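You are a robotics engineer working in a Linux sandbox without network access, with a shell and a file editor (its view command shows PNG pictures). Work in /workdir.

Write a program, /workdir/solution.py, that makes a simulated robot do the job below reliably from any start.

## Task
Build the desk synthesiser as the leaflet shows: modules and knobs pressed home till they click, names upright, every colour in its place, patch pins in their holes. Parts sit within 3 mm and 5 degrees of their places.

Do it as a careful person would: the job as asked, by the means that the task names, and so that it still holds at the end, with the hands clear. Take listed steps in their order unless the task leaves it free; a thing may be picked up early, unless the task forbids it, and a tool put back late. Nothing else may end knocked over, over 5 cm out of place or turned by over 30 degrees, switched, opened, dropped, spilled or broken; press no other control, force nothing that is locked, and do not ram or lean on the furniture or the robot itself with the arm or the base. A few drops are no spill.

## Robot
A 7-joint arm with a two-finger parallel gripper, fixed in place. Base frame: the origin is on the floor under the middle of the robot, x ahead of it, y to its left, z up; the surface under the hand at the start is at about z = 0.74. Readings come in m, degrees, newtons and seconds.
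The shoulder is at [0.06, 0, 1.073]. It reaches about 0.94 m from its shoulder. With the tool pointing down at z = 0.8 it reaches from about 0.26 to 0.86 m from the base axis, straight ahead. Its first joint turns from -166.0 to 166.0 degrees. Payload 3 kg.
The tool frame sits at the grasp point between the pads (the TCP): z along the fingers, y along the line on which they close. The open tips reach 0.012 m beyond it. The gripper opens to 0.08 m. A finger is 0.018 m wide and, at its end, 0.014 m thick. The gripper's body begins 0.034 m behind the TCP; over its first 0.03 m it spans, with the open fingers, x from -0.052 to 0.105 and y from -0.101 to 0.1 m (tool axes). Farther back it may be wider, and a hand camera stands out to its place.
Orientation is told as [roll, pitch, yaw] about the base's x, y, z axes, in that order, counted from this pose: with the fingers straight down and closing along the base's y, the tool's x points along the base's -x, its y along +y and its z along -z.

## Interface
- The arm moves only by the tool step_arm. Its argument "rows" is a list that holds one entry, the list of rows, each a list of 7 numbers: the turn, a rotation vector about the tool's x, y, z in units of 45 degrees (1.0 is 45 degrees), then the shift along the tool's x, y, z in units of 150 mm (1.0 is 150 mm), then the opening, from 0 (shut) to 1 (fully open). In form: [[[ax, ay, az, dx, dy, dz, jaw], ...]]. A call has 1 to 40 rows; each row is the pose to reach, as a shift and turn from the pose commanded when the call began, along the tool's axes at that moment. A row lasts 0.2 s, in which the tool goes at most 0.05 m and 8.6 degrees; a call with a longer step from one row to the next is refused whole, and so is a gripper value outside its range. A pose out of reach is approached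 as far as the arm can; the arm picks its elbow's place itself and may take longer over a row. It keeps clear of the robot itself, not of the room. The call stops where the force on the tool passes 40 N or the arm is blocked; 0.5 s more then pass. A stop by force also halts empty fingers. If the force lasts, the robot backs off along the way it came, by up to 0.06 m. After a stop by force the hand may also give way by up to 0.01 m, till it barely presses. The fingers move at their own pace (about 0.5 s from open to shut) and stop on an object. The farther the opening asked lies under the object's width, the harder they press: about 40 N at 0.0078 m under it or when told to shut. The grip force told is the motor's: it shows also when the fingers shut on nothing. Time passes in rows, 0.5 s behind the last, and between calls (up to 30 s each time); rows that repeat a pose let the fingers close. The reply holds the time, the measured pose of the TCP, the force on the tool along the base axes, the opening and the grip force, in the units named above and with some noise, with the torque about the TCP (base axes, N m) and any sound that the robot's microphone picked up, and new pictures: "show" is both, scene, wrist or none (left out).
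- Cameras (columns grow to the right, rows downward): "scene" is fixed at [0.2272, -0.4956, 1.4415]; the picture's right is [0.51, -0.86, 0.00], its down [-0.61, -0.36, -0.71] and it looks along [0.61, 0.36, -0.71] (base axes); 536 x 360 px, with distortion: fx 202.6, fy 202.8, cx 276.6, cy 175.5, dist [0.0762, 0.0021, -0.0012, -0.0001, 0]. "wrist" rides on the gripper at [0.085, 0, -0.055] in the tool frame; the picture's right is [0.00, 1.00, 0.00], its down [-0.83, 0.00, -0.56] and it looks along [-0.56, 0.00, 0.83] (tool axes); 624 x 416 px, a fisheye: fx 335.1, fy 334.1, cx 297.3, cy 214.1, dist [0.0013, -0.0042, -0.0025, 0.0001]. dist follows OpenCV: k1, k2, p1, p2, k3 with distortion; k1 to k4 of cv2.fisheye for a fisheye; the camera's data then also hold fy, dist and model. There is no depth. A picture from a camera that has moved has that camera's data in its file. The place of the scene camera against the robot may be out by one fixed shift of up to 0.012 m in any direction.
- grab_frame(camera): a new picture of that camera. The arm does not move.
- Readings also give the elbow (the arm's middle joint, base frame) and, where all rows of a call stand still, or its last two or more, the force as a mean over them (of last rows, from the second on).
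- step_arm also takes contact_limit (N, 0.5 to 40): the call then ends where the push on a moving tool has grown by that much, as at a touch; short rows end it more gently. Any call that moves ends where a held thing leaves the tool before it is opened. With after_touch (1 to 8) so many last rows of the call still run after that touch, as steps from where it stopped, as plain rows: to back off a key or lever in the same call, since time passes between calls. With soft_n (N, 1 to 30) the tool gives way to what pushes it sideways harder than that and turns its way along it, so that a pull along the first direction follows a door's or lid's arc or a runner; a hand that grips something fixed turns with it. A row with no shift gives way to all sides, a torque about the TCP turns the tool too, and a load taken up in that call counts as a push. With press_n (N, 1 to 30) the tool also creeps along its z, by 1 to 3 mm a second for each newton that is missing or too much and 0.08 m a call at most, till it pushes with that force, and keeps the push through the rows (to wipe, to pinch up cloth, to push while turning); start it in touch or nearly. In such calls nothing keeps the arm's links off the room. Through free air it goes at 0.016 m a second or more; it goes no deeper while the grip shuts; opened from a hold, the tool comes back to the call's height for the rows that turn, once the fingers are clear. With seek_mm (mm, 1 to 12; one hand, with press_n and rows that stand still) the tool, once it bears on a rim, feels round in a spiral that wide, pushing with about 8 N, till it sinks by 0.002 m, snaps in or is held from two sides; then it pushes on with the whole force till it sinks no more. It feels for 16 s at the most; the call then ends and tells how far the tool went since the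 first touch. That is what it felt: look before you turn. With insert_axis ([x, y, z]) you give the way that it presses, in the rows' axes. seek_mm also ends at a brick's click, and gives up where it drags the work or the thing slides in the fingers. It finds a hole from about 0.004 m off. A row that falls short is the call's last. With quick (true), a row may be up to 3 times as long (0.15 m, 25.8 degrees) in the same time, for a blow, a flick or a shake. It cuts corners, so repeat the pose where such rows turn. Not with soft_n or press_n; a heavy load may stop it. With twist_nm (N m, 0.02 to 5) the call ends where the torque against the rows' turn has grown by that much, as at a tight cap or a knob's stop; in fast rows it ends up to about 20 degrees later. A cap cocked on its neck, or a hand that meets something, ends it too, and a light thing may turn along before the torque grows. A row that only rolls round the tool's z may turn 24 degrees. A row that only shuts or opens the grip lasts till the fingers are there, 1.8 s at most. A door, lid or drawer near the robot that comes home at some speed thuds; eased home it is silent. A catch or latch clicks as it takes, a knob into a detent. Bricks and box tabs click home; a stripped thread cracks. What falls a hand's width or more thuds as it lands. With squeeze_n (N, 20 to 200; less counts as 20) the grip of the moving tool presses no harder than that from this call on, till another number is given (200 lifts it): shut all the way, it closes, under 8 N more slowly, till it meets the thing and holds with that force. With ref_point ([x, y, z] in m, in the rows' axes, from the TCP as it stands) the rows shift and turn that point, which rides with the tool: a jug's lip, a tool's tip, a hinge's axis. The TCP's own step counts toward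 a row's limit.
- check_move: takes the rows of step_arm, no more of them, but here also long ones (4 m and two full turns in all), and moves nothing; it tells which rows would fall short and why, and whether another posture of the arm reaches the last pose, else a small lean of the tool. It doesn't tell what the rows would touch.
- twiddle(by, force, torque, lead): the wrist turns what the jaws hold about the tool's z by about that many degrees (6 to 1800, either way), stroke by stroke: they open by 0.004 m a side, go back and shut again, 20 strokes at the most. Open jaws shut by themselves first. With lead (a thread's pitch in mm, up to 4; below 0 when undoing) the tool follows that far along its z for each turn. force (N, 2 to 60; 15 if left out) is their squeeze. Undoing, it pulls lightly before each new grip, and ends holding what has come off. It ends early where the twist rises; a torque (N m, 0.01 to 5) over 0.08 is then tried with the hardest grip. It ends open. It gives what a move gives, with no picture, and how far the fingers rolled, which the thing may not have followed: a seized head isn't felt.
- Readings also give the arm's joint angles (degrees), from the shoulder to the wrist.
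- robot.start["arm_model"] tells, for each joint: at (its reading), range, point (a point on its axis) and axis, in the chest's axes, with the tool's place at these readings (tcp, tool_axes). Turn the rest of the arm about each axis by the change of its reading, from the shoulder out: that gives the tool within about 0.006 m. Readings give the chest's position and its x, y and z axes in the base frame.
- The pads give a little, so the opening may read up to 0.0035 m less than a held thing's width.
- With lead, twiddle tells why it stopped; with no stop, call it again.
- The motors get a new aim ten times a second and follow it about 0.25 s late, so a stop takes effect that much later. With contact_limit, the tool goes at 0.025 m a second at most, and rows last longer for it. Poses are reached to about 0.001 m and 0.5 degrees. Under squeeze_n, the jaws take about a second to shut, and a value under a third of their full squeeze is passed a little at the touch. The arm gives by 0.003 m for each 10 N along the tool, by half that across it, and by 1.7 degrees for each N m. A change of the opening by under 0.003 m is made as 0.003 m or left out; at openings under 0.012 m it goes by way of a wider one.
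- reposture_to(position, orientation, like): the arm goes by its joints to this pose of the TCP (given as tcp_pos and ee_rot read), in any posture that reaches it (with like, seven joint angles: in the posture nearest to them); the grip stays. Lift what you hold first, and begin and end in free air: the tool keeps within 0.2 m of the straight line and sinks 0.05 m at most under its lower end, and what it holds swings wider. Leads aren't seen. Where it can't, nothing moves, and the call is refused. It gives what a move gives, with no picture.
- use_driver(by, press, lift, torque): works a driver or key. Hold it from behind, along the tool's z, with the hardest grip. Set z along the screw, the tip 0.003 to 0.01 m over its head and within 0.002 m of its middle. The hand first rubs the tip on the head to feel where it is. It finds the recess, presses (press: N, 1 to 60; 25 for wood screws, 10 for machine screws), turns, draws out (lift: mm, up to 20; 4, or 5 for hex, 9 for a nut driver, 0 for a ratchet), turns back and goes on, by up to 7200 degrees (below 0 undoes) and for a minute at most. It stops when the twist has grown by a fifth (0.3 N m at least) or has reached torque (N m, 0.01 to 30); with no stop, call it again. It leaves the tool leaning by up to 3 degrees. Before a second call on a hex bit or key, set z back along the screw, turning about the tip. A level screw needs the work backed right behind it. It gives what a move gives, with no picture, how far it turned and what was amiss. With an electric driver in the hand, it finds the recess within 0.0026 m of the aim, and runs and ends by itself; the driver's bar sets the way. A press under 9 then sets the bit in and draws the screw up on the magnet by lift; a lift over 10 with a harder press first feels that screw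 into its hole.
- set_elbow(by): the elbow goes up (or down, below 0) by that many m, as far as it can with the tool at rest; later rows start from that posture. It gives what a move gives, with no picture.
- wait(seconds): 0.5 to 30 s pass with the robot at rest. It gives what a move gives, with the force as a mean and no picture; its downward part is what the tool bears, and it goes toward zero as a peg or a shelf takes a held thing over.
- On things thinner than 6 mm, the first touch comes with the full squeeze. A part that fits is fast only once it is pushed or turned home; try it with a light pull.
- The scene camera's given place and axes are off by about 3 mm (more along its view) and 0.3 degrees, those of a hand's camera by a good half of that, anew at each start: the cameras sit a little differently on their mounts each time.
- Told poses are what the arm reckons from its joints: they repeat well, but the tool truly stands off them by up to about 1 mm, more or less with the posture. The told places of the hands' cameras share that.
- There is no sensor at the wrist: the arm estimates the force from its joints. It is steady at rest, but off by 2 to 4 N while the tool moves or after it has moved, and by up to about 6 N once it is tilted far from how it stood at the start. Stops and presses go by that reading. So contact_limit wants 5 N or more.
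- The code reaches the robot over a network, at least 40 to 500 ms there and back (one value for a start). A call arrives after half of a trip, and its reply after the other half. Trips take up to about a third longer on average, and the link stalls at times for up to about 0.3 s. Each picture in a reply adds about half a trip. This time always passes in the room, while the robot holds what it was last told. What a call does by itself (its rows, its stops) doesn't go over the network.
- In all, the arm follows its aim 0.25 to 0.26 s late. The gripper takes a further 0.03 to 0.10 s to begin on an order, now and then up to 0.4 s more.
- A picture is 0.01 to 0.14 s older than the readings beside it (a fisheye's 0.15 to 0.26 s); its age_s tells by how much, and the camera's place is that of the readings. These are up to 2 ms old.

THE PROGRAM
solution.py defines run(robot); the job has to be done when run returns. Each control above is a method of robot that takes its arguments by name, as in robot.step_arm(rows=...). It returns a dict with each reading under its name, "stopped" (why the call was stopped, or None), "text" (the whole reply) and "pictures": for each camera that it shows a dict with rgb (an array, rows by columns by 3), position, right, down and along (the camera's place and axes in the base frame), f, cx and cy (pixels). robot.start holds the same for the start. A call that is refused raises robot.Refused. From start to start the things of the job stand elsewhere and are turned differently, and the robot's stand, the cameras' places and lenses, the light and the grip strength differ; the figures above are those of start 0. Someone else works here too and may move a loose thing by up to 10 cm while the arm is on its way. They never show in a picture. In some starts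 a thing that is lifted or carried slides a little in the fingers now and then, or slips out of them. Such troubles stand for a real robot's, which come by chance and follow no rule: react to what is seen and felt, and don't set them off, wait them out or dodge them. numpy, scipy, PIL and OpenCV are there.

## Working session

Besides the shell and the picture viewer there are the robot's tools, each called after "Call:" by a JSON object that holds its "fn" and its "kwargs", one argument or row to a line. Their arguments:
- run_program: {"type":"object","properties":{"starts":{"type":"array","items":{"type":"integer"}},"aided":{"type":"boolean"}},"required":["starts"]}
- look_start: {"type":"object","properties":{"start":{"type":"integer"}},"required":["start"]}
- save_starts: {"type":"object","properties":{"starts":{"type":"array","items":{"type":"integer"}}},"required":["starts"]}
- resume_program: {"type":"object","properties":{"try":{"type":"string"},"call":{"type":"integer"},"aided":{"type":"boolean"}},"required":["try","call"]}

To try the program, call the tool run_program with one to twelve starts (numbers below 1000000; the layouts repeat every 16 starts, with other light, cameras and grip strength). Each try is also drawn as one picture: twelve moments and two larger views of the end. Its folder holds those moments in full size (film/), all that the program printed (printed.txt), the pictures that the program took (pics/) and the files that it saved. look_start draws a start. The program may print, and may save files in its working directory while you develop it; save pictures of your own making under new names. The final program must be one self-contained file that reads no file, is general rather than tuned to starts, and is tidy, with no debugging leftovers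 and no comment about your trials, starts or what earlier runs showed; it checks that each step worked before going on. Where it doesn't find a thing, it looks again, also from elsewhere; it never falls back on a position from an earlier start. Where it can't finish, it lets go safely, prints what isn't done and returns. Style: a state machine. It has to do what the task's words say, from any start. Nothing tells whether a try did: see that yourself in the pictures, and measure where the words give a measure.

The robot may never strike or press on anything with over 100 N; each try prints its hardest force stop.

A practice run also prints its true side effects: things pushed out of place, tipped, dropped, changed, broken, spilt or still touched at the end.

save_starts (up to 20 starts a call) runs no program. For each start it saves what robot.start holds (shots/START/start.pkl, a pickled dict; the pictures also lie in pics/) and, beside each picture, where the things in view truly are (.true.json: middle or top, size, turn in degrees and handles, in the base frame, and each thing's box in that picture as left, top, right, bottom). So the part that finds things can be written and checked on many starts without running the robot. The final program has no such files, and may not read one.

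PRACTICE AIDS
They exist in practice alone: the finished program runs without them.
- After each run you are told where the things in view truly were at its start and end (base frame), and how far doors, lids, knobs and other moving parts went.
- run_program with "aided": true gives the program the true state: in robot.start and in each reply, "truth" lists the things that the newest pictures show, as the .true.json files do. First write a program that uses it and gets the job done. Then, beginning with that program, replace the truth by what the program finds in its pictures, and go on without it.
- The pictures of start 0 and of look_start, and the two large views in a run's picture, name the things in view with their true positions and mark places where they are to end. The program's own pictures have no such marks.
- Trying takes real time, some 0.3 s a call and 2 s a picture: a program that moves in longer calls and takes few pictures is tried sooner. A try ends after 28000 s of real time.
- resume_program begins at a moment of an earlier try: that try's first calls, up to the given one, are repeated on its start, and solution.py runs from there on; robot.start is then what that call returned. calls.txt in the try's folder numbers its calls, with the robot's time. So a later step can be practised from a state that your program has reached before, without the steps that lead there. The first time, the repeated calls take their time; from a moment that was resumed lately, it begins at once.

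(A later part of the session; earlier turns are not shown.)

```bash
cd /workdir; cat src/50_job.py
```

```text
# ----------------------------------------------------------------------------------- the job

MOST_TRIES = 14
ENTRY = {'module': 0.027, 'knob': 0.010, 'pin': 0.013}
CLICK_FORCE = 28.0


def leaflet():
    """The seats in the order in which the leaflet fills them."""
    modules = [Seat(f'{name} module', 'module', colour, x, 0.0) for (name, colour, _), x in zip(MODULES, BAYS)]
    knobs = [Seat(f'{place} knob of the {module.name}', 'knob', colour, module.x, y, module)
             for module, (_, _, colours) in zip(modules, MODULES)
             for place, colour, y in zip(('upper', 'lower'), colours, SHAFTS)]
    pins = [Seat(f'{colour} pin in {hole}', 'pin', colour, *HOLES[4 * 'ABCD'.index(hole[0]) + int(hole[1]) - 1])
            for colour, hole in PINS]
    return modules + knobs + pins


class Job:
    """The state machine: each state does one step, checks it and returns the next state."""

    def __init__(self, robot):
        self.arm, self.room = Arm(robot), Room()
        self.kinematics = self.arm.kinematics
        self.pilot = Pilot(self.arm, self.room)
        self.eyes = Eyes(self.pilot)
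        self.seats = leaflet()
        self.views = []
        self.seat = self.part = self.grasp = self.home = self.goal = None
        self.lost_at = []
        self.failed_grasps = []
        self.seated = False
        self.clicks = self.pops = 0
        self.searches = self.reviews = self.hindrances = 0

    def run(self):
        state = self.find_case
        while state:
            try:
                state = state()
            except Slipped:
                state = self.after_slip
            except Hindered:
                state = self.back_off

    @property
    def open_seats(self):
        return [seat for seat in self.seats if seat not in self.room.fitted]

    @property
    def wanted_modules(self):
        return [seat.colour for seat in self.open_seats if seat.kind == 'module']

    @property
    def click_owed(self):
        """Whether the part in hand has yet to click, or a latch has opened since the last check."""
        return self.arm.clicks < self.clicks + (self.seat.kind != 'pin')

    def overview(self, azimuth, outward):
        """A picture from high over this bearing, with the camera's side toward the robot or away."""
        target = np.append(self.kinematics.shoulder[:2], DESK) + (0.55 if outward else 0.68) * heading(azimuth)
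        yaw, tilt = (azimuth + 180.0, 40.0) if outward else (azimuth, 15.0)
        return self.eyes.picture_from(Pose(sighting(target, yaw, tilt, 0.5), yaw, tilt))

    # Getting to know the room.

    def find_case(self):
        """Looks round till the case is in sight, then charts the desk about it."""
        glances = []
        for azimuth in (25, -10, 60, 95, -45, 130, -80):
            glances.append(self.overview(azimuth, outward=False))
            score, case = search(glances[-1:], lambda step: draw_case(step, 0), PATCH_PANEL)[0]
            if score > 0.62:
                break
        else:
            score, case = search(glances, lambda step: draw_case(step, 0), PATCH_PANEL)[0]
        middle = self.kinematics.azimuth(case.at())
        self.views = [self.overview(middle + turn, outward=False) for turn in (-70, -35, 0, 35)]
        self.views += [self.overview(middle + turn, outward=True) for turn in (52, 17, -17, -52)]
        self.room.case = search(self.views, lambda step: draw_case(step, 0), PATCH_PANEL)[0][1]
        self.eyes.mount = fit_mount(self.views, self.room.case)
        self.room.chart(self.eyes.adjust(self.views))
        return self.calibrate

    def calibrate(self):
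        """Measures the camera's mount and colour cast on the patch panel, from four sides."""
        eyes, room = self.eyes, self.room
        if not (eyes.look_at_case() or eyes.look_at_case((-0.05, 0.05))):
            return self.finish
        middle, views = room.case.at(*HOLES.mean(0)), []
        for turn, tilt, distance in ((-70, 0, 0.18), (0, 20, 0.26), (70, 10, 0.2), (170, 10, 0.2)):
            yaws = self.kinematics.azimuth(middle) + turn + np.array([0, -20, 20, -40, 40])
            views += eyes.look(middle, distance, yaws=yaws, tilt=tilt)
        eyes.mount = fit_mount(self.views + views, room.case)
        eyes.white = panel_colour(eyes.adjust(views), room.case)
        self.views = eyes.adjust(self.views + views)
        eyes.look_at_case()
        return self.find_parts

    def find_parts(self):
        """Finds the modules, the tray, and the knobs and pins on and round it."""
        eyes, room = self.eyes, self.room
        eyes.find_modules(self.views, self.wanted_modules)
        trays = []
        for score, tray in search(self.views, draw_tray, BOARD)[:5]:
            quality, tray = fit_tray(nearest(self.views, tray.at(), 4) or self.views, replace(tray, z=RIM), 0.006)
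            trays.append((score + 2 * quality - room.case.covers(tray.at(), CASE_HALF + 0.06), tray))
        tray = max(trays, key=lambda item: item[0])[1]
        close = [view for y, side in ((-0.13, 0.09), (0.0, -0.09), (0.13, 0.09))
                 for view in eyes.look(tray.at(0.0, y), 0.29, (-side, side), tray.yaw + BROADSIDE)]
        room.tray = fit_tray(close, tray, 0.003)[1]
        self.views += close
        room.chart(self.views)
        eyes.find_small_parts(close, room.tray, 0.27)
        self.views = []
        return self.choose

    def search_again(self):
        """Looks over the desk for a missing part, from other places each time."""
        self.searches += 1
        room = self.room
        yaws = 75.0 * self.searches + np.arange(0.0, 360.0, 30.0)
        toward_tray = unit(room.tray.at(z=DESK) - room.case.at(z=DESK))
        row = room.case.at(z=DESK) + np.outer((-0.2, -0.32, 0.0, -0.44, 0.2), toward_tray)
        tray = [room.tray.at(x, y) for x, y in ((0, 0), (0, 0.15), (0, -0.15), (-0.14, 0.08), (-0.14, -0.08))]
        places = np.array([*row, *tray] if self.seat.kind == 'module' else [*tray, *row[::-1]])
        places += 0.03 * heading(130.0 * self.searches)
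        tilt = 0.0 if self.seat.kind == 'module' and self.searches % 2 else 27.0
        for point in (*self.lost_at, *places[room.on_desk(places, -0.05)]):
            self.scan(point, 0.27, 0.17, yaws, tilt)
            if any(part.failures < 3 and self.plain(part) for part in self.candidates()):
                return self.choose
        self.seat.tries += 3
        return self.choose

    @staticmethod
    def plain(part):
        """Whether the part was seen well enough to stop looking for it."""
        return part.kind != 'module' or part.quality > SURE_MODULE_QUALITY

    def scan(self, point, distance, reach, yaws=None, tilt=27.0):
        """Takes a stereo pair of this place and renews what is known of the parts there."""
        views, frame = self.eyes.look(point, distance, (-distance / 4, distance / 4), yaws, tilt), Frame(*point, 0.0)
        if self.seat.kind != 'module':
            self.eyes.follow_tray(views)
            self.eyes.find_small_parts(views, frame, reach, {self.seat.colour: 0.005 * self.seat.tries})
            return views
        self.eyes.find_modules(views, self.wanted_modules, frame, reach + 0.06)
        if not any(self.plain(part) and frame.covers(part.centre, reach + 0.06) for part in self.candidates()):
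            self.eyes.find_fallen(views, self.seat.colour, frame, reach)
        return views

    # One part after the other.

    def candidates(self):
        return [part for part in self.room.loose if (part.kind, part.colour) == (self.seat.kind, self.seat.colour)]

    def choose(self):
        """Takes up the leaflet's next seat and a part for it, first one that is in the way on the case."""
        ready = [seat for seat in self.open_seats if seat.tries < MOST_TRIES and seat.base not in self.open_seats]
        if not ready:
            return self.review
        self.seat = ready[0]
        parts = [part for part in self.candidates() if part.failures < 5]
        if not parts:
            return self.search_again
        self.part = max(parts, key=lambda part: part.quality - 0.15 * part.failures
                        + 0.4 * (part.kind != 'module' and self.room.case.covers(part.centre, CASE_HALF)))
        return self.inspect

    def inspect(self):
        """Looks closely at the chosen part, which may have been moved since it was last seen."""
        self.seat.tries += 1
        known = self.part
        setbacks = known.failures + self.seat.tries // 4
        yaws, tilt = 100.0 * setbacks + np.arange(0.0, 360.0, 30.0) if setbacks else None, 27.0
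        if known.kind == 'module' and not known.standing:
            yaws = bearing(known.axis) + (-1) ** known.failures * np.array([20, -20, 50, -50, 80, -80, 120, -120, 180])
            tilt -= min(known.slant, 32.0)
        views = self.scan(known.centre, 0.22, 0.06, yaws, tilt)
        same = [part for part in self.candidates() if part is not known
                and np.linalg.norm(part.centre - known.centre) < 0.04]
        if not same:
            self.room.loose = [part for part in self.room.loose if part is not known]
            if known.kind != 'module':
                self.eyes.find_small_parts(views, known.frame, 0.16)
            return self.choose
        self.part = min(same, key=lambda part: np.linalg.norm(part.centre - known.centre))
        self.part.failures = max(self.part.failures, known.failures * self.part.overlaps(known))
        for seat in self.open_seats:
            if self.part.sits_like(seat.part(self.room.case)):
                self.seat = seat
                return self.adopt
        if self.part.kind == 'module' and not self.part.standing:
            return self.inspect if known.standing else self.plan
        if self.part.kind == 'knob':
            self.eyes.find_bore(self.part, views)
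        return self.plan if self.part.way_known else self.give_up_part

    def adopt(self):
        """Leaves a part that is found in its seat there, and presses it if it has to click."""
        self.room.loose.remove(self.part)
        self.home, self.seated = self.seat.part(self.room.case), True
        return self.check if self.part.kind == 'pin' else self.press_home

    def give_up_part(self):
        self.part.failures += 1
        return self.choose

    def plan(self):
        """Chooses a grasp that leads to the seat, or else to a place where the part lies better."""
        part, planner = self.part, Planner(self.kinematics, self.room, self.part)
        module, lying = part.kind == 'module', not part.standing
        grasps = planner.grasps(part)
        if lying and not module and (part.failures or all(grasp.value < 1.2 for grasp in grasps)):
            grasps += planner.skewed_grasps(part)
        for grasp in grasps:
            grasp.value -= 0.5 * sum(grasp.pose.resembles(pose) for pose in self.failed_grasps)
        grasps.sort(key=lambda grasp: -grasp.value)
        homes = [] if module and lying else [self.seat.part(self.room.case)]
        if part.kind == 'pin' and lying:
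            homes += self.room.block_homes(part)
        for least in (1.3, -np.inf):
            good = [grasp for grasp in grasps if grasp.value > least]
            for self.home in homes:
                self.grasp, self.goal = planner.direct(good, self.home)
                if self.grasp:
                    return self.grip
            self.home, self.grasp = None, planner.indirect(good if part.failures < 2 or not part.upright else [])
            if self.grasp:
                return self.grip
            awkward = lying and not any(grasp.value > (0.2 if module else 0.8) for grasp in grasps)
            if (awkward or lying and least < 0) and part.failures < 4 and planner.nudging(part):
                return self.nudge
        return self.give_up_part

    def nudge(self):
        """Rolls a hemmed-in knob or pin into the open, or tips an overturned module back."""
        pose, shift = Planner(self.kinematics, self.room, self.part).nudging(self.part)
        self.arm.opening = FULL_OPENING if self.part.kind == 'module' else 0.0
        self.pilot.travel(pose.moved(0.016 * UP))
        self.arm.go(pose.moved(-0.001 * UP), step=0.002, contact_limit=6.0)
        self.arm.ease()
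        self.arm.go(self.arm.pose.moved(shift), step=0.003, contact_limit=15.0)
        self.arm.rise(0.03)
        self.part.centre = self.part.centre + shift / 2
        return self.inspect if self.seat.tries < MOST_TRIES else self.choose

    def grip(self):
        """Closes on the part, gently if it is only to be put down again, and lifts it if its width is found."""
        arm, grasp = self.arm, self.grasp
        arm.opening = grasp.opening
        self.failed_grasps.append(grasp.pose)
        self.pilot.travel(grasp.pose.moved(0.02 * heading(grasp.pose.yaw + 90.0, grasp.pose.bank + 90.0)))
        if arm.feel_to(grasp.pose) < 0.003:
            arm.shut(gentle=self.home is None)
            if abs(arm.width + 0.001 - grasp.width) < 0.001 + 0.07 * grasp.width:
                self.failed_grasps.pop()
                self.room.take(self.part)
                grasp.offset = ((self.part.centre - arm.place) @ arm.axes - grasp.centre) * (1, 0, 1)
                arm.held_width = arm.width
                arm.rise(0.018)
                return self.insert if self.home else self.set_down
            arm.open_to(grasp.opening)
        arm.rise(0.03)
        self.part.failures += 1
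        return self.inspect if self.seat.tries < MOST_TRIES else self.choose

    def carry_to(self, pose):
        self.pilot.travel(pose, (self.part.bulk() - self.grasp.pose.place) @ self.grasp.pose.axes)

    def release(self):
        self.arm.open_to(self.grasp.width + 0.007)
        self.arm.rise(0.035)

    def as_held(self, pose):
        """The planned pose, corrected for where the fingers have truly closed on the part."""
        return pose.moved(-pose.axes @ self.grasp.offset)

    def insert(self):
        """Brings the held part into its bay, shaft or hole, and presses what has to click."""
        arm, kind, pose = self.arm, self.part.kind, self.as_held(self.goal)
        self.carry_to(pose.moved((ENTRY[kind] + 0.007) * UP))
        found = arm.feel_to(pose.moved(0.0015 * UP)) < 0.004 or arm.seek()
        if not found or arm.place[2] - pose.place[2] > ENTRY[kind] - 0.004:
            arm.rise(0.015)
            self.part.failures += 1
            return self.set_down
        if kind != 'pin' and self.click_owed:
            arm.press(CLICK_FORCE)
        self.release()
        if not self.room.case.covers(self.home.centre, CASE_HALF):
            return self.left_at(self.home)
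        self.seated = False
        return self.press_home if self.click_owed else self.check

    def press_home(self):
        """Presses the part with the shut fingertips till it clicks; after a pop also those near it."""
        arm = self.arm
        parts = [seat.part(self.room.case) for seat in (self.seat, *self.room.fitted) if seat.kind != 'pin']
        parts.sort(key=lambda part: np.linalg.norm(part.centre - self.home.centre))
        arm.shut()
        for part in parts[:6 if arm.pops > self.pops else 1]:
            if self.click_owed:
                pose = Planner(self.kinematics, self.room).touching(part.crown, arm.pose.yaw)
                self.pilot.travel(pose.moved((ENTRY[part.kind] + 0.007) * UP))
                arm.feel_to(pose)
                arm.press(30.0, rows=10)
                arm.rise(0.02)
        return self.check

    def check(self):
        """Looks whether the part is in its place, and where the case now stands."""
        views = self.eyes.look_at_case() or self.eyes.look_at_case((-0.05, 0.05))
        clicked = self.seat.kind != 'pin' and not self.click_owed
        self.clicks, self.pops = self.arm.clicks, self.arm.pops
        if clicked or self.seated or views and self.eyes.in_place(views, self.seat.part(self.room.case)):
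            self.room.fitted.append(self.seat)
            self.lost_at = []
        else:
            self.lost_at = [self.home.centre]
            self.scan(self.home.centre, 0.22, 0.12)
        return self.choose

    def set_down(self):
        """Puts the held part down where it suits the next grasp, or else where it came from."""
        resting = Planner(self.kinematics, self.room).resting(self.grasp)
        pose, part = resting[:2] if resting else (self.grasp.pose, self.part)
        pose = self.as_held(pose)
        self.carry_to(pose.moved(ENTRY[part.kind] * UP))
        self.arm.feel_to(pose)
        self.arm.ease()
        self.release()
        if self.home:
            self.eyes.look_at_case()
        return self.left_at(part)

    def left_at(self, part):
        failures = self.part.failures if self.home else (self.part.failures + 1) * self.part.upright
        self.part = replace(part, failures=failures)
        self.room.loose.append(self.part)
        return self.inspect if self.seat.tries < MOST_TRIES else self.choose

    # Mishaps, and the end.

    def after_slip(self):
        """Looks for the part that has left the fingers, a little way back along their path."""
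        back = (self.grasp.pose.place - self.arm.place)[:2]
        under = np.append(self.arm.place[:2] + unit(back) * min(0.07, np.linalg.norm(back)), DESK)
        self.lost_at = [under]
        self.arm.rise(0.04)
        self.arm.rest(8)
        self.scan(under, 0.27, 0.17)
        return self.choose

    def back_off(self):
        """Frees the hand after a move that failed, puts down what it holds and tries anew."""
        self.hindrances += 1
        if self.hindrances > 12:
            return self.finish
        self.arm.rise(0.04)
        if self.arm.held_width:
            return self.set_down
        if self.seat is None:
            return self.find_case
        self.seat.tries += 1
        return self.give_up_part if self.part else self.choose

    def review(self):
        """Looks over the work once more, and goes back to what is not in its place."""
        self.reviews += 1
        views = self.eyes.look_at_case((-0.05, 0.05))
        amiss = [seat for seat in self.room.fitted if views and seat.kind == 'pin'
                 and not self.eyes.in_place(views, seat.part(self.room.case))]
        self.room.fitted = [seat for seat in self.room.fitted if seat not in amiss]
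        self.lost_at = [seat.part(self.room.case).centre for seat in amiss]
        for seat in self.open_seats:
            seat.tries = min(seat.tries, MOST_TRIES // 2)
        for part in self.room.loose:
            part.failures = min(part.failures, 1)
        return self.choose if self.open_seats and self.reviews < 3 else self.finish

    def finish(self):
        """Leaves the hand open and clear of the desk, and tells what is not done."""
        for seat in self.open_seats:
            print(f'Not done: the {seat.name}.')
        try:
            if self.arm.held_width:
                self.arm.feel_to(self.arm.pose.at_height(DESK + 0.012))
            self.arm.open_to(self.arm.width + 0.01)
            self.arm.go(self.arm.pose.at_height(max(self.arm.place[2], DESK + 0.25)))
        except (Slipped, Hindered):
            print('The hand could not be drawn back.')


def run(robot):
    Job(robot).run()
```

```bash
cd /workdir; cat src/48_hand.py; cat dev/fs.py; cat dev/rp.py
```

```text
# ------------------------------------------------------------------- travelling and looking

LEAST_QUALITY = {'cream': 0.42, 'black': 0.48, 'red': 0.45, 'yellow': 0.45, 'green': 0.45}
LEAST_MODULE_QUALITY = 0.55
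LEAST_FALLEN_QUALITY = 0.5
SURE_MODULE_QUALITY = 0.62
BORE_DARKNESS = 0.13
BROADSIDE = np.array([90, -90, 60, -60, 120, -120, 0, 180])


class Pilot:
    """Takes the hand through the room, clear of all that is known to be there."""

    def __init__(self, arm, room):
        self.arm, self.room, self.kinematics = arm, room, arm.kinematics

    def travel(self, goal, load=None, show='none'):
        """Goes to a pose, by feel where the room is uncharted; load outlines a held thing in the tool's frame."""
        relief = Relief(self.room)
        path = self.route(goal, relief, load)
        if path is None and self.arm.elbow_sags():
            self.arm.lift_elbow()
            path = self.route(goal, relief, load)
        if path is None:
            self.unwind(goal)
            path = self.route(goal, relief, load)
        if path is None:
            raise Hindered('there is no way there')
        path.append(path[-1])
        doubts = relief.doubt(np.array([pose.place for pose in path]), np.array([pose.axes for pose in path]))
        for doubtful, stretch in itertools.groupby(range(len(path)), lambda row: doubts[row] > 0):
            poses = [path[row] for row in stretch]
            care = {'contact_limit': 12.0} if doubtful else {}
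            if not self.arm.run(poses, show if poses[-1] is path[-1] else 'none', **care):
                if doubtful and self.arm.reply['stopped']:
                    self.room.shun(self.arm.place)
                raise Hindered('the hand was stopped on its way')

    def unwind(self, goal):
        """Draws the hand up and in, and there takes a posture that suits the goal."""
        start, kinematics = self.arm.pose, self.kinematics
        inward = replace(start, place=kinematics.shoulder + 0.5 * heading(kinematics.azimuth(start.place)))
        inward = inward.at_height(DESK + 0.36)
        self.arm.go(start.at_height(max(start.place[2], DESK + 0.25)))
        self.arm.go(inward)
        turn = kinematics.azimuth(inward.place) - kinematics.azimuth(goal.place)
        self.arm.reposture(Pose(inward.place, goal.yaw + turn, goal.tilt / 2))

    def route(self, goal, relief, load):
        """Poses to the goal that the arm can follow, with the turn made where it is able to."""
        start, kinematics = self.arm.pose, self.kinematics
        swing = (kinematics.azimuth(goal.place) - kinematics.azimuth(start.place)
                 - math.degrees(kinematics.posture_for(goal)[6] - self.arm.joints[6]))
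        goal = replace(goal, yaw=start.yaw + swing + wrap(goal.yaw - start.yaw - swing))
        middle = (start.place + goal.place) / 2
        inward = middle + (0.55 - kinematics.radius(middle)) * heading(kinematics.azimuth(middle))
        for via in (None, goal.place, start.place, middle, inward):
            turning = [] if via is None else [replace(start, place=via), replace(goal, place=via)]
            corners = [start, *turning, goal]
            level = [start] + [pose for a, b in zip(corners, corners[1:]) for pose in line(a, b, 0.04)]
            cruise = self.lifted(level, relief, load)
            path = cruise[1:]
            if cruise[0].place[2] > start.place[2]:
                path = line(start, cruise[0], 0.025) + path
            if cruise[-1].place[2] > goal.place[2] + 0.001:
                path += cruise[-1:] + line(cruise[-1], goal, 0.025)
            postures = kinematics.follow(self.arm.joints, path)
            if postures is not None and self.arm_clear(postures, goal, relief):
                return path
        return None

    def arm_clear(self, postures, goal, relief):
        """Whether the arm keeps clear on its way, and at the goal has the room that was planned."""
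        postures = np.vstack([postures, self.kinematics.posture_for(goal)])
        *way, arrived, planned = relief.headroom(self.kinematics.links(postures))
        return min(way) >= min(0.008, way[0] - 0.002) and arrived > min(0.045, planned - 0.008)

    def lifted(self, poses, relief, load):
        """The poses raised so that the hand and its load pass over everything."""
        places, axes = np.array([pose.place for pose in poses]), np.array([pose.axes for pose in poses])
        points = np.concatenate([*(part[::5] for part in finger_points(self.arm.opening, self.arm.opening)),
                                 np.zeros((0, 3)) if load is None else load])
        needed = np.max([relief.floor(places, axes, points, 0.02) + 0.012,
                         DESK + 0.045 - (points @ axes.transpose(0, 2, 1))[..., 2].min(1),
                         relief.wary_floor(places, axes) + 0.015,
                         relief.floor(places, axes, np.concatenate([BODY[::2], FLANGE]), 0.02) + 0.012], 0)
        apart = np.abs(np.subtract.outer(*[np.arange(len(poses))] * 2))
        heights = np.maximum(places[:, 2], (needed - 0.012 * np.maximum(apart - 1, 0)).max(1))
        return [pose.at_height(z) for pose, z in zip(poses, heights)]


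def sighting(target, yaw, tilt, distance):
    """The tool's place that has the target in the middle of the picture, at this distance."""
    return target - tool_axes(yaw, tilt) @ (CAMERA + distance * SIGHT)


def nearest(views, point, count):
    """So many of the views that show the point and its surroundings, the nearest first."""
    showing = [view for view in views if view.sees(point + 0.013 * heading(np.arange(0, 360, 60))).all()]
    return sorted(showing, key=lambda view: np.linalg.norm(view.position - point))[:count]


class Eyes:
    """Takes pictures with the hand camera and keeps the room's list of loose parts."""

    def __init__(self, pilot):
        self.pilot, self.arm, self.room, self.kinematics = pilot, pilot.arm, pilot.room, pilot.kinematics
        self.mount = np.zeros(6)
        self.white = None

    def adjust(self, views):
        for view in views:
            view.correct(self.mount)
            if self.white is not None:
                view.balance(self.white)
        return views

    def picture_from(self, pose, tidy=True):
        """A picture from this pose; with tidy, an elbow that has sagged is lifted first."""
        self.arm.opening = FULL_OPENING
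        self.pilot.travel(pose, show='wrist')
        if tidy and self.arm.elbow_sags():
            self.arm.lift_elbow()
            self.arm.rest(show='wrist')
        return self.adjust([View(self.arm.reply['pictures']['wrist'], self.arm.width)])[0]

    def look(self, target, distance, sides=(0.0,), yaws=None, tilt=27.0):
        """Pictures of the target, stepping aside by these lengths; yaws come in order of liking."""
        kinematics, planner = self.kinematics, Planner(self.kinematics, self.room)
        if yaws is None:
            yaws = self.arm.pose.yaw + np.arange(0.0, 360.0, 30.0)
            yaws = yaws[np.argsort(np.abs(kinematics.roll(target, yaws) - math.degrees(self.arm.joints[6])))]
        yaw, side = lattice(yaws, sides).T
        axes = tool_axes(yaw, tilt)
        for back in np.arange(0.0, 0.3, 0.05):
            places = sighting(target - back * heading(kinematics.azimuth(target)), yaw, tilt, distance)
            places += side[:, None] * axes[:, :, 1]
            lowest = planner.relief.lowest(places, axes, FULL_OPENING, FULL_OPENING, 0.02)
            rise = np.maximum(0, lowest + 0.03 - places[:, 2])
            places[:, 2] += rise
            worth = (planner.comfort(places, axes) - 15 * rise).reshape(len(yaws), -1).min(1)
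            if np.isfinite(worth).any():
                first = len(sides) * (worth - 0.04 * np.arange(len(yaws))).argmax()
                return [self.picture_from(Pose(places[first + k], yaw[first], tilt), k == 0) for k in range(len(sides))]
        raise Hindered('there is no place to look from')

    def look_at_case(self, sides=(0.0,)):
        """Pictures of the whole case, from which its pose is brought up to date."""
        case = self.room.case
        views = self.look(case.at(0.02, 0.0), 0.25, sides, case.yaw + BROADSIDE)
        fitted = fit_case(views, case, 0.005)
        if fitted is None:
            modules = sum(seat.kind == 'module' for seat in self.room.fitted)
            _, rough = search(views, lambda step: draw_case(step, modules), PATCH_PANEL)[0]
            fitted = fit_case(views, rough, 0.009)
        if fitted is not None:
            self.room.case = fit_case(views, fitted, 0.002) or fitted
        return views if fitted else None

    def follow_tray(self, views):
        """Brings the tray's pose up to date, if the views show enough of it and it has been shifted."""
        tray = self.room.tray
        edges = (outline(TRAY_HALF, 0.02)[0], outline(BLOCK_HALF, 0.01)[0] + (0, BLOCK_Y))
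        if all(np.mean([view.sees(spread(tray.row, edge)) for view in views]) > 0.5 for edge in edges):
            quality, shifted = fit_tray(views, tray, 0.008)
            if quality > fit_tray(views, tray, 0.0)[0] + 0.09:
                self.room.tray = shifted

    def note(self, found, stale):
        """Takes the found parts into the list, in place of the stale ones and of their doubles."""
        known = self.room.loose
        taken = [seat.part(self.room.case) for seat in self.room.fitted]
        self.room.loose = [part for part in known if part not in stale]
        for part in sorted(found, key=lambda part: -part.quality):
            if any(part.overlaps(other) for other in taken):
                continue
            taken.append(part)
            part.failures = max([old.failures for old in known if part.overlaps(old)], default=0)
            self.room.loose = [old for old in self.room.loose if not part.overlaps(old)] + [part]
            self.room.clear_round(part)

    def find_modules(self, views, colours, frame=None, reach=1.0):
        """Lists the modules of these colours that lie about level within reach of the frame."""
        frame, found = frame or self.room.case, []
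        for colour in colours:
            seeds = []
            for _, seed in module_seeds(views, colour):
                if (self.room.on_desk(seed.at(), 0.12) and frame.covers(seed.at(), reach) and len(seeds) < 4
                        and all(np.linalg.norm(seed.at() - other.at()) > 0.03 for other in seeds)
                        and not self.room.case.covers(seed.at(), CASE_HALF)):
                    seeds.append(seed)
            for seed in seeds:
                near = nearest(views, seed.at(), 3)
                if len(near) >= 2:
                    found.append(fit_module(near, colour, np.append(seed.row, (0, 0)), 0.006))
        found = [module for module in found if module.quality > LEAST_MODULE_QUALITY and self.may_rest(module)]
        stale = [part for part in self.room.loose if part.kind == 'module' and frame.covers(part.centre, 0.05)]
        self.note(found, stale)

    def find_fallen(self, views, colour, frame, reach):
        """Lists the module of this colour within reach of the frame, however and wherever it lies."""
        seeds, found = fallen_seeds(views, colour, frame, reach, self.room.case), []
        for _ in range(5):
            normals = module_axes(seeds)[:, :, 2]
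            alike = (np.linalg.norm(seeds[:, :3] - seeds[0, :3], axis=1) < 0.015) & (normals @ normals[0] > 0.85)
            found.append(fit_module(views, colour, seeds[alike][:10], 0.005))
            seeds = seeds if alike.all() else seeds[~alike]
        best = max(found, key=lambda module: module.quality - (not self.may_rest(module)))
        best = max(best, fit_module(views, colour, best.row, 0.002), key=lambda module: module.quality)
        if best.quality > LEAST_FALLEN_QUALITY and self.may_rest(best):
            self.note([best], [])

    def may_rest(self, module):
        """Whether a module could lie there: over the desk, neither in it nor in the case's walls."""
        near = self.room.on_desk(module.centre, 0.12 if module.quality > SURE_MODULE_QUALITY else 0.04)
        return near and -0.005 < module.foot - DESK < 0.065 and not self.room.inside_case(module.bulk()).any()

    def find_small_parts(self, views, frame, reach, leniency=()):
        """Lists the loose knobs and pins within reach of the frame, and drops those gone from its middle."""
        found = []
        for colour, seed in part_seeds(views, frame, np.array([reach, reach]) + 0.02):
            near = nearest(views, seed, 3)
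            if len(near) >= 2 and frame.covers(seed, reach) and self.room.on_desk(seed, 0.02):
                part = fit_part(near, colour, seed, self.room.ground_under(seed))
                least = LEAST_QUALITY[colour] + 0.1 * self.room.case.covers(part.centre, CASE_HALF)
                if part.quality + dict(leniency).get(colour, 0.0) > least and self.settle(part, views):
                    found.append(part)
        self.note(found, [part for part in self.room.loose if part.kind != 'module'
                          and frame.covers(part.centre, 0.05) and len(nearest(views, part.centre, 2)) == 2])

    def settle(self, part, views):
        """Sets a part on what lies under it and tells its ends apart; whether it rests there at all."""
        ground = self.room.ground_under(part.centre)
        beside = part.centre + np.outer(np.linspace(-0.024, 0.024, 17), part.axis)
        level = all(self.room.ground_under(point) == ground for point in beside)
        if abs(part.axis[2]) < (0.2 if level else 0.06):
            part.axis = heading(bearing(part.axis))
        gap = part.foot - ground
        if gap < (0.006 if level else 0.002) and (part.standing or abs(part.axis[2]) < 0.1):
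            toward = np.mean([unit(view.position - part.centre) for view in nearest(views, part.centre, 3) or views], 0)
            part.centre = part.centre - gap * toward / toward[2]
        if part.standing:
            part.axis = UP if part.kind == 'pin' and not self.room.hole_at(part.centre) else -UP
        elif part.kind == 'pin':
            part.axis = part.axis * math.copysign(1, tip_lead(nearest(views, part.centre, 3) or views, part))
        part.way_known = part.kind == 'pin'
        return -0.006 < gap < (0.004 if part.standing else 0.012)

    def find_bore(self, knob, views):
        """Points the knob's axis at its bored end, looking along it if it lies on its side."""
        if not knob.standing:
            yaws = bearing(knob.axis) + np.array([0, 180, 20, -20, 160, -160, 40, -40, 140, -140])
            views = self.look(knob.centre, 0.17, yaws=yaws, tilt=-8.0)
        for end in (1, -1):
            darkness = [value for value in (bore_darkness(view, knob, end) for view in views) if value is not None]
            if darkness:
                knob.axis = knob.axis * (end if np.mean(darkness) > BORE_DARKNESS else -end)
                knob.way_known = True
                return

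    def in_place(self, views, home):
        """Whether the views show the part at its home, rather than lying on it or not at all."""
        def score(rows, slack):
            return cylinder_score(views, home.kind, home.colour, rows, slack)

        if home.kind == 'module':
            seen = fit_module(views, home.colour, home.row, 0.001)
            return seen.quality > LEAST_FALLEN_QUALITY and np.linalg.norm(seen.centre - home.centre) < 0.003
        low = home.centre - (LENGTH[home.kind] / 2 - RADIUS[home.kind]) * UP
        _, lying = climb(score, [(*low, yaw, 0) for yaw in range(0, 180, 15)], (0.004, 0.004, 0, 15, 0), slack=0.001)
        _, standing = climb(score, (*home.centre, 0, 90), (0.0005, 0.0005, 0.0005, 0, 0), rounds=5, count=40)
        return standing > max(lying, LEAST_QUALITY[home.colour] + 0.1)
"""Set of stereo pairs with fallen modules (row = true pose) or none in reach (row = None)."""
from dr import *
import re
def pair_after(L,i):
    pics=[]
    for l in L[i+1:]:
        if not l.startswith(' '): break
        m=re.match(r'    #(\d+) (\w+)',l)
        if m and 'PIC' in l: pics.append(int(m[1]))
        elif m and m[2]=='set_' and pics: pics.pop()
    return pics[-2:]
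def build():
    S=[]; GT=pickle.load(open('gt6.pkl','rb'))
    for x in all_drops():
        R=x['R']; ns=[n for n in R.pics if x['calls'][0]<=n<=x['calls'][1]]; g=GT[x['name']]
        S.append(dict(name=x['name']+'a',run=R.d.split('/')[-2],pics=ns[:2],colour=x['colour'],row=g,at=np.append(x['at'][0][:2],DESK),fitted=x['fitted']))
        S.append(dict(name=x['name']+'b',run=R.d.split('/')[-2],pics=ns[2:4],colour=x['colour'],row=g,at=g[:3]+(.04,-.03,0),fitted=x['fitted']))
    COL={n:c for n,c,_ in MODULES}
    for d in sorted(glob.glob('/workdir/runs/0[23]*/')):
        if not os.path.exists(d+'state.pkl') or d.split('/')[-2]<'023': continue
        L=open(d+'log.txt').read().split('\n'); run=d.split('/')[-2]
        for i,l in enumerate(L):
            m=re.match(r'after_slip \[(\w+) module',l)
            if m:
                nxt=[x for x in L[i:] if x.startswith('  part')][:2]
                print(run,m[1],pair_after(L,i),*[x[7:] for x in nxt],sep=' | ')
    return S
if __name__=='__main__':
    S=build(); pickle.dump(S,open('/tmp/fs0.pkl','wb')); print(len(S))
    print([(s['name'],int(1000*np.linalg.norm((s['at']-s['row'][:3])[:2])),int(np.degrees(np.arccos(module_axes(s['row'])[2,2])))) for s in S[::2]])
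"""Offline access to a debug run: R=Run('016_start35'); R.view(n), R.room()."""
from ds import *
import glob, json
class Run:
    def __init__(s, name):
        s.d = glob.glob(f'/workdir/runs/*{name}')[-1] + '/'; s.calls = pickle.load(open(s.d + 'calls.pkl', 'rb')); s.st = pickle.load(open(s.d + 'state.pkl', 'rb'))
        s.pics = [i for i, c in enumerate(s.calls) if i and not isinstance(c[2], str) and c[2].get('pictures')]
        s.files = dict(zip(s.pics, sorted(glob.glob(s.d + 'pics/*_wrist.png'), key=lambda f: int(os.path.basename(f).split('_')[0]))[1:]))
        s.K = Kinematics(s.calls[0][2])
    def reply(s, n):
        r = dict(s.calls[n][2]); r['pictures'] = {k: dict(v) for k, v in r['pictures'].items()}
        if n in s.files: r['pictures']['wrist']['rgb'] = cv2.imread(s.files[n])[..., ::-1].copy()
        return r
    def view(s, n):
        r = s.reply(n); v = View(r['pictures']['wrist'], r['grip_width']); v.correct(s.st['mount']); v.name = n
        if s.st['white'] is not None: v.balance(s.st['white'])
        return v
    def views(s, a, b): return [s.view(n) for n in s.pics if a <= n <= b]
    def room(s):
        r = Room(); r.desk, r.furniture = s.st["desk"], s.st["furniture"]; r.unknown = ~np.any([look_up(r.desk, o * area_points(DESK, .004), .004) for o in (1, 1.2, 1.5)], 0); r.case = Frame(*s.st['case']); r.tray = s.st['tray'] is not None and Frame(*s.st['tray']) or None; return r
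    def eyes(s):
        e = Eyes.__new__(Eyes); e.room = s.room(); e.kinematics = s.K; return e
def roommap(room, txt=''):
    z = cv2.dilate(Relief(room).heights, np.ones((3, 3)))[::4, ::4]
    col = cv2.applyColorMap(np.clip((z - 0.70) / 0.3 * 255, 0, 255).astype(np.uint8), cv2.COLORMAP_JET)[..., ::-1].copy()
    h, w = room.desk.shape; col = col[:h, :w]; col[(room.desk == 0) & (z[:h, :w] < .741)] = 0
    im = np.transpose(col, (1, 0, 2))[::-1, ::-1].astype(np.uint8).copy()[20:300, 40:440]; cv2.putText(im, txt, (2, 14), 0, .5, (255, 255, 255)); return im
```

```bash
cd /workdir; grep -n "after_slip" runs/032_start152/log.txt; awk '/after_slip/{f=1} f' runs/032_start152/log.txt | grep -v "^    #" | head -60 | cut -c1-200; cat dev/dr.py | head -50; sed -n 1,60p src/10_base.py
```

```text
76:after_slip [oscillator module try 1]
378:after_slip [upper knob of the filter module try 1]
655:after_slip [yellow pin in B3 try 1]
after_slip [oscillator module try 1]
  tray [  0.708    0.1618   0.749  315.1301]
  loose black knob [0.6896 0.1176 0.7545] ax[-0. -0. -1.] q0.67 f0
  loose black knob [0.6334 0.1584 0.7545] ax[-0. -0. -1.] q0.67 f0
  loose black knob [0.6334 0.0875 0.7545] ax[-0. -0. -1.] q0.65 f0
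  loose cream knob [ 0.6513 -0.0011  0.7485] ax[-0. -0. -1.] q0.68 f0
  loose cream knob [0.5669 0.1952 0.7485] ax[-0. -0. -1.] q0.67 f0
  loose cream knob [0.7627 0.1291 0.7545] ax[-0. -0. -1.] q0.48 f0
  loose red knob [0.6638 0.1731 0.7545] ax[-0. -0. -1.] q0.80 f0
  loose red knob [0.641  0.0447 0.7545] ax[-0. -0. -1.] q0.79 f0
  loose red knob [0.8553 0.1402 0.7485] ax[-0. -0. -1.] q0.78 f0
  loose black module [0.3888 0.6281 0.7759] ax[-0. -0. -1.] q0.70 f0 slant 0 yaw 44
  loose blue module [0.2818 0.5235 0.7749] ax[-0. -0. -1.] q0.73 f0 slant 0 yaw 45
  loose green module [0.1778 0.6312 0.7723] ax[-0. -0. -1.] q0.71 f0 slant 0 yaw 44
  loose orange module [0.2835 0.7354 0.776 ] ax[-0. -0. -1.] q0.67 f0 slant 0 yaw 44
  loose silver module [0.4773 0.7586 0.7852] ax[ 0.1   0.1  -0.99] q0.53 f0 slant 8 yaw 136
  loose green pin [0.821  0.2044 0.771 ] ax[-0. -0. -1.] q0.74 f0
  loose green pin [0.7317 0.3827 0.746 ] ax[0.89 0.46 0.  ] q0.72 f0
  loose red pin [0.7581 0.3455 0.746 ] ax[-0.92 -0.4  -0.  ] q0.75 f0
  loose red pin [0.7268 0.147  0.752 ] ax[ 1.   -0.07  0.  ] q0.75 f0
  loose yellow pin [0.6968 0.3448 0.746 ] ax[0.5  0.86 0.  ] q0.70 f0
  loose yellow pin [0.7647 0.1537 0.752 ] ax[-0.85  0.53  0.  ] q0.69 f0
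  cpu 7
choose [oscillator module try 1]
  part silver module [0.4773 0.7586 0.7852] ax[ 0.1   0.1  -0.99] q0.53 f0 slant 8 yaw 136
inspect [oscillator module try 1]
  part silver module [0.4884 0.7703 0.7807] ax[ 0.02 -0.24 -0.97] q0.57 f0 slant 14 yaw 137
  cpu 7
plan [oscillator module try 2]
give_up_part [oscillator module try 2]
choose [oscillator module try 2]
  part silver module [0.4884 0.7703 0.7807] ax[ 0.02 -0.24 -0.97] q0.57 f1 slant 14 yaw 137
inspect [oscillator module try 2]
  part silver module [0.4884 0.7703 0.7807] ax[ 0.02 -0.24 -0.97] q0.57 f1 slant 14 yaw 137
  cpu 6
choose [oscillator module try 3]
  part silver module [0.4465 0.8089 0.7716] ax[-0. -0. -1.] q0.51 f0 slant 0 yaw -44
inspect [oscillator module try 3]
  part silver module [0.4465 0.8089 0.7716] ax[-0. -0. -1.] q0.51 f0 slant 0 yaw -44
  cpu 7
choose [oscillator module try 4]
  part silver module [0.5031 0.7769 0.8282] ax[ 0.67  0.62 -0.42] q0.51 f0 slant 65 yaw 132
inspect [oscillator module try 4]
  part silver module [0.5031 0.7769 0.8282] ax[ 0.67  0.62 -0.42] q0.51 f0 slant 65 yaw 132
  cpu 8
choose [oscillator module try 5]
  part silver module [0.4743 0.7492 0.7659] ax[ 0.72  0.68 -0.11] q0.52 f0 slant 83 yaw -46
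inspect [oscillator module try 5]
  part silver module [0.4743 0.7492 0.7659] ax[ 0.72  0.68 -0.11] q0.52 f0 slant 83 yaw -46
  cpu 8
choose [oscillator module try 6]
  part silver module [0.5045 0.7931 0.8153] ax[ 0.55  0.42 -0.72] q0.52 f0 slant 44 yaw 126
inspect [oscillator module try 6]
  part silver module [0.5174 0.7983 0.7993] ax[ 0.34  0.39 -0.86] q0.52 f0 slant 31 yaw 129
  cpu 9
plan [oscillator module try 7]
give_up_part [oscillator module try 7]
choose [oscillator module try 7]
  part silver module [0.5174 0.7983 0.7993] ax[ 0.34  0.39 -0.86] q0.52 f1 slant 31 yaw 129
inspect [oscillator module try 7]
from rp import *
def all_drops():
    out=[]
    for d in sorted(glob.glob('/workdir/runs/*/drops.pkl')):
        R=Run(d.split('/')[-2])
        for x in pickle.load(open(d,'rb')): x['R']=R; x['name']=d.split('/')[-2][-2:]+x['colour'][:3]; out.append(x)
    return out
def crop(v,c,half=100,size=250):
    u=np.round(v.project(c)).astype(int); o=u-half
    im=np.pad(v.rgb,((half,half),(half,half),(0,0)))[max(u[1],0):u[1]+2*half,max(u[0],0):u[0]+2*half]
    return cv2.resize(im,(size,size),interpolation=cv2.INTER_CUBIC),o,size/(2*half)
def overlay(v, row, c, half=150, size=300, col=(255,0,255)):
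    im, o, k = crop(v, c, half, size)
    for r,cl in row:
        cam=((v.position-r[:3])@module_axes(r))[None,None]; P=placed(r,MODULE_EDGES[0])[in_sight(MODULE_EDGES[0],cam)[0]]
        for u in (v.project(P) - o + .5) * k - .5: cv2.circle(im, tuple(np.round(u).astype(int).tolist()), 1, cl, -1)
    return im
"""Builds the desk synthesiser: modules into the case, knobs onto the shafts, pins into the holes.

Lengths are in metres and angles in degrees. The case's frame has x toward the patch panel and
y toward the end where the names stand; a module's frame has y toward its name.
"""
import itertools
import math
from dataclasses import dataclass, replace
from functools import cached_property

import cv2
import numpy as np
from scipy import ndimage
from scipy.optimize import least_squares
from scipy.spatial.transform import Rotation

UP = np.array([0.0, 0.0, 1.0])

# The leaflet: modules from left to right with their upper and lower knobs, then the pins.
MODULES = (('oscillator', 'silver', ('red', 'black')),
           ('filter', 'blue', ('cream', 'black')),
           ('envelope', 'orange', ('black', 'cream')),
           ('echo', 'green', ('cream', 'red')),
           ('output', 'black', ('red',)))
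PINS = (('red', 'A1'), ('red', 'C2'), ('yellow', 'B3'), ('yellow', 'D4'),
        ('green', 'D1'), ('green', 'A4'))

# Heights above the floor.
DESK = 0.740
BOARD = DESK + 0.006
RIM = DESK + 0.009
BLOCK = DESK + 0.021
PATCH_PANEL = DESK + 0.040
MODULE_PANEL = DESK + 0.042

# Sizes of the parts, and the places in the case's frame.
CASE_HALF = np.array([0.180, 0.070])
MODULE_HALF = np.array([0.0225, 0.064])
MODULE_HEIGHT = 0.028
TAB_HALF = np.array([0.0045, 0.011])
TAB_HEIGHT = 0.018
MODULE_BOXES = np.array([[(-0.0225, -0.064, -0.002), (0.0225, 0.064, 0.0)],
                         [(-0.0195, -0.052, -0.0273), (0.0195, 0.052, -0.002)],
                         [(-0.004, -0.0102, 0.0), (0.004, 0.0102, 0.0175)]])
SHAFTS = (0.034, -0.034)
BAYS = -0.141 + 0.0455 * np.arange(5)
HOLES = np.array([(0.088 + 0.022 * column, 0.022 - 0.022 * row)
                  for column in range(4) for row in range(4)])
TRAY_HALF = np.array([0.085, 0.145])
RIM_WIDTH = 0.0035
BLOCK_HALF = np.array([0.070, 0.040])
BLOCK_Y = 0.085
BLOCK_HOLES = np.array([(x, BLOCK_Y + y) for x in (-0.05, 0.0, 0.05) for y in (-0.025, 0.025)])
RADIUS = {'knob': 0.008, 'pin': 0.006}
LENGTH = {'knob': 0.017, 'pin': 0.020}
TIP_RADIUS = 0.0023
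TIP_LENGTH = 0.013

FULL_OPENING = 0.08
STRAIGHT_ELBOW = 34.0
```

```bash
cd /workdir; sed -n 60,148p src/10_base.py; sed -n 1,150p src/30_view.py
```

```text
STRAIGHT_ELBOW = 34.0
LINK_RADIUS = 0.062

# The hand camera's place and line of sight in the tool's frame.
CAMERA = np.array([0.085, 0.0, -0.055])
SIGHT = np.array([-0.562, 0.0, 0.827])


def unit(v):
    return v / np.maximum(np.linalg.norm(v, axis=-1, keepdims=True), 1e-12)


def wrap(angle):
    return (angle + 180.0) % 360.0 - 180.0


def bearing(v):
    return np.degrees(np.arctan2(v[..., 1], v[..., 0]))


def heading(yaw, rise=0.0):
    """Unit vectors at these bearings, rising by so many degrees."""
    yaw, rise = np.broadcast_arrays(np.radians(yaw), np.radians(rise))
    return np.stack([np.cos(yaw) * np.cos(rise), np.sin(yaw) * np.cos(rise), np.sin(rise)], -1)


def tool_axes(yaw, tilt, bank=0.0):
    """The tool's axes as columns; a tilt above 0 lifts the camera's side, a bank the side of its y."""
    yaw, tilt, bank = np.broadcast_arrays(yaw, tilt, bank)
    ahead, up = heading(yaw), heading(yaw + 90.0, bank + 90.0)
    cos, sin = np.cos(np.radians(tilt))[..., None], np.sin(np.radians(tilt))[..., None]
    return np.stack([sin * up - cos * ahead, heading(yaw + 90.0, bank), -sin * ahead - cos * up], -1)


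def tool_angles(axes):
    """The yaw, tilt and bank of a tool with these axes."""
    yaw, bank = bearing(axes[..., 1]) - 90.0, np.degrees(np.arcsin(axes[..., 2, 1]))
    return yaw, np.degrees(np.arctan2(axes[..., 2, 0], -axes[..., 2, 2])), bank


def lattice(*axes):
    """All combinations of the values, one to a row."""
    return np.stack(np.meshgrid(*axes, indexing='ij'), -1).reshape(-1, len(axes))


def outline(half, step):
    """Points round a rectangle and their outward normals."""
    points, normals = [], []
    for axis, sign in itertools.product((0, 1), (-1, 1)):
        side = half[1 - axis]
        along = np.linspace(-side, side, max(2, int(2 * side / step)) + 2)[1:-1]
        points.append(np.insert(along[:, None], axis, sign * half[axis], 1))
        normals.append(np.tile(sign * np.eye(2)[axis], (len(along), 1)))
    return np.concatenate(points), np.concatenate(normals)


def spread(poses, points):
    """Flat points of a thing's frame in the room, for poses given as rows of x, y, z, yaw."""
    poses = np.asarray(poses, float)[..., None, :]
    points = np.asarray(points, float)
    return (poses[..., :3] + points[..., :1] * heading(poses[..., 3])
            + points[..., 1:2] * heading(poses[..., 3] + 90.0))


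@dataclass
class Frame:
    """A flat thing's middle, at the height of its face, and its turn."""
    x: float
    y: float
    z: float
    yaw: float

    @property
    def row(self):
        return np.array([self.x, self.y, self.z, self.yaw])

    def at(self, x=0.0, y=0.0, z=None):
        point = spread(self.row, [(x, y)])[0]
        return point if z is None else np.append(point[:2], z)

    def local(self, points):
        offset = np.asarray(points)[..., :2] - (self.x, self.y)
        return np.stack([offset @ heading(self.yaw)[:2], offset @ heading(self.yaw + 90.0)[:2]], -1)

    def box(self, half, x=0.0, y=0.0):
        return spread(self.row, np.array([(-1, -1), (1, -1), (1, 1), (-1, 1)]) * half + (x, y))

    def covers(self, points, half):
        return (np.abs(self.local(points)) <= half).all(-1)


# ---------------------------------------------------------------------------------- pictures

class View:
    """A picture of the hand camera, with its lens and its corrected place."""

    def __init__(self, picture, opening):
        self.told = picture
        self.focal = np.array([picture['f'], picture['fy']])
        self.middle = np.array([picture['cx'], picture['cy']])
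        self.lens = np.append(picture['dist'][::-1], 1.0)
        self.rgb = picture['rgb']
        self.log = np.log(self.blurred(0.7) + 6.0)
        self.relief = shades(self.blurred(0.6) + 8.0) * np.float32([1.5, 1.5, 5])
        self.tints = {}
        self.correct(np.zeros(6))
        self.clear = self.unhidden(opening)

    def blurred(self, pixels):
        return cv2.GaussianBlur(np.float32(self.rgb), (0, 0), pixels)

    def tint(self, colour):
        return self.tints[colour] / np.float32(255)

    def correct(self, mount):
        """Applies the camera's shift and turn on its mount, given in its own axes."""
        axes = np.column_stack([self.told[name] for name in ('right', 'down', 'along')])
        self.position = self.told['position'] + axes @ mount[:3]
        self.axes = axes @ Rotation.from_rotvec(mount[3:]).as_matrix()

    def balance(self, white):
        """Rates every pixel for every colour, taking this log colour as that of the patch panel."""
        red, light, blue = np.moveaxis(self.log - np.float32(white), -1, 0)
        a, b = red - light, light - blue
        warmth, hue = 0.56 * a + 0.83 * b, 0.83 * a - 0.56 * b
        plain = ramp(np.abs(hue), 0.25, 0.12) * ramp(warmth, -0.4, -0.27)
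        paleness = light - 2.5 * np.maximum(warmth, -0.05)
        reflected = 0.6 * np.maximum(surroundings(warmth) - 0.33, 0)
        tints = {
            'red': ramp(a - 0.7 * np.maximum(b, 0), 0.25, 0.45),
            'green': ramp(0.3 * b - a, 0.1, 0.25) * ramp(b, -0.1, 0.05),
            'yellow': ramp(b - 1.5 * a, 0.12, 0.3) * ramp(a, -0.2, -0.05),
            'blue': ramp(-b, 0.22, 0.35) * ramp(a - b, -0.25, -0.05),
            'orange': ramp(a, 0.35, 0.45) * ramp(b, 0.22, 0.34),
            'black': ramp(-light - 5 * np.maximum(warmth, -0.03), 0.5, 0.9) * plain,
            'silver': ramp(warmth, 0.07, 0.01) * ramp(light, -1.0, -0.7) * plain,
            'grey': ramp(warmth, 0.17, 0.07) * plain,
            'cream': (ramp(paleness - surroundings(paleness), 0.05, 0.25) * plain
                      * ramp(warmth - reflected, 0.24, 0.14) * ramp(light + 3 * warmth, -0.9, -0.55))}
        self.tints = {colour: np.uint8(np.rint(255 * tint)) for colour, tint in tints.items()}

    def unhidden(self, opening):
        """Marks the pixels that show neither the hand nor the rim of the lens."""
        rows, columns = np.indices(self.rgb.shape[:2])
        radius = np.hypot(columns - self.middle[0], rows - self.middle[1]) / self.focal[0]
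        clear = ((radius < 1.0) & (rows < self.middle[1] + 0.48 * self.focal[1])).astype(np.uint8)
        clear[[0, 1, -2, -1]] = clear[:, [0, 1, -2, -1]] = 0
        camera_axes = np.column_stack([(0, 1, 0), np.cross(SIGHT, (0, 1, 0)), SIGHT])
        for side in (-1, 1):
            corners = np.concatenate([lattice((-0.013, 0.013), (-0.003, 0.018), (0.015, -0.01)),
                                      lattice((-0.014, 0.014), (0.0, 0.032), (-0.02, -0.04))])
            corners[:, 1] = side * (corners[:, 1] + opening / 2)
            pixels = self.through_lens((corners - CAMERA) @ camera_axes)
            cv2.fillConvexPoly(clear, cv2.convexHull(pixels.astype(np.int32)), 0)
        return clear

    def through_lens(self, rays):
        across = np.hypot(rays[..., 0], rays[..., 1]) + 1e-12
        angle = np.arctan2(across, rays[..., 2])
        scale = angle * np.polyval(self.lens, angle ** 2) / across
        return rays[..., :2] * scale[..., None] * self.focal + self.middle

    def project(self, points):
        return self.through_lens((points - self.position) @ self.axes)

    def on_level(self, pixels, z):
        """Where the rays through these pixels meet the height z."""
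        flat = (np.asarray(pixels, float) - self.middle) / self.focal
        radius = np.linalg.norm(flat, axis=-1, keepdims=True)
        angle = radius / np.polyval(self.lens, radius ** 2)
        rays = np.concatenate([unit(flat) * np.sin(angle), np.cos(angle)], -1) @ self.axes.T
        return self.position + rays * (z - self.position[2]) / np.minimum(rays[..., 2:], -0.05)

    def sees(self, points):
        return sample(self.clear, self.project(points), cv2.INTER_NEAREST) > 0

    def plan(self, image, frame, half, step):
        """The image laid on the frame's plane, rows along its y, and where that is in sight."""
        x, y = plan_axes(half, step)
        pixels = self.project(spread(frame.row, np.stack(np.meshgrid(x, y), -1).reshape(-1, 2)))
        pixels = pixels.reshape(len(y), len(x), 2)
        return sample(image, pixels), sample(self.clear, pixels, cv2.INTER_NEAREST) > 0


def sample(image, pixels, method=cv2.INTER_LINEAR):
    shape = pixels.shape[:-1]
    flat = pixels.reshape(-1, 2).astype(np.float32)
    padded = np.pad(flat, ((0, -len(flat) % 256), (0, 0))).reshape(-1, 256, 2)
    values = cv2.remap(image, padded, None, method)
    return values.reshape(-1, *image.shape[2:])[:len(flat)].reshape(*shape, *image.shape[2:])


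def surroundings(image):
    """The median round each pixel, for values between -3.3 and 0.9."""
    return (np.float32(cv2.medianBlur(np.uint8(np.clip(200 + 60 * image, 0, 255)), 61)) - 200) / 60


def ramp(value, low, high):
    return np.clip((value - low) / (high - low), 0, 1)


def shades(rgb):
    """Redness, yellowness and a little of the brightness; light and shadow change them little."""
    red, green, blue = np.moveaxis(np.log(rgb + 6.0), -1, 0)
    return np.stack([red - green, green - blue, 0.2 * green], -1).astype(np.float32)


def plan_axes(half, step):
    return [step * np.arange(-round(h / step), round(h / step) + 1) for h in half]


class Drawing:
    """A plan of a thing, painted from boxes and discs, to be matched against pictures."""

    def __init__(self, half, step, ground):
        self.half, self.step = np.array(half), step
        self.x, self.y = np.meshgrid(*plan_axes(half, step))
        self.image = np.tile(np.float32(ground), (*self.x.shape, 1))

    def paint(self, depth, colour):
        share = np.clip(0.5 + depth / (1.5 * self.step), 0, 1)[..., None]
        self.image += np.float32(share * (np.array(colour) - self.image))

    def box(self, x, y, half, colour):
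        self.paint(np.minimum(half[0] - abs(self.x - x), half[1] - abs(self.y - y)), colour)

    def disc(self, x, y, radius, colour):
        self.paint(radius - np.hypot(self.x - x, self.y - y), colour)

    def match(self, view, frame, half, turns):
        """The best match in the view round the frame, as its score and its pose."""
        blur = 0.4 * self.step * view.focal[0] / np.linalg.norm(view.position - frame.at())
        plan, seen = view.plan(view.blurred(blur), frame, half, self.step)
        plan, pattern = shades(plan), shades(self.image)
        best = (0.0, frame)
        if seen.mean() < 0.2:
            return best
        mean = plan[seen].mean(0)
        plan[~seen] = mean
```

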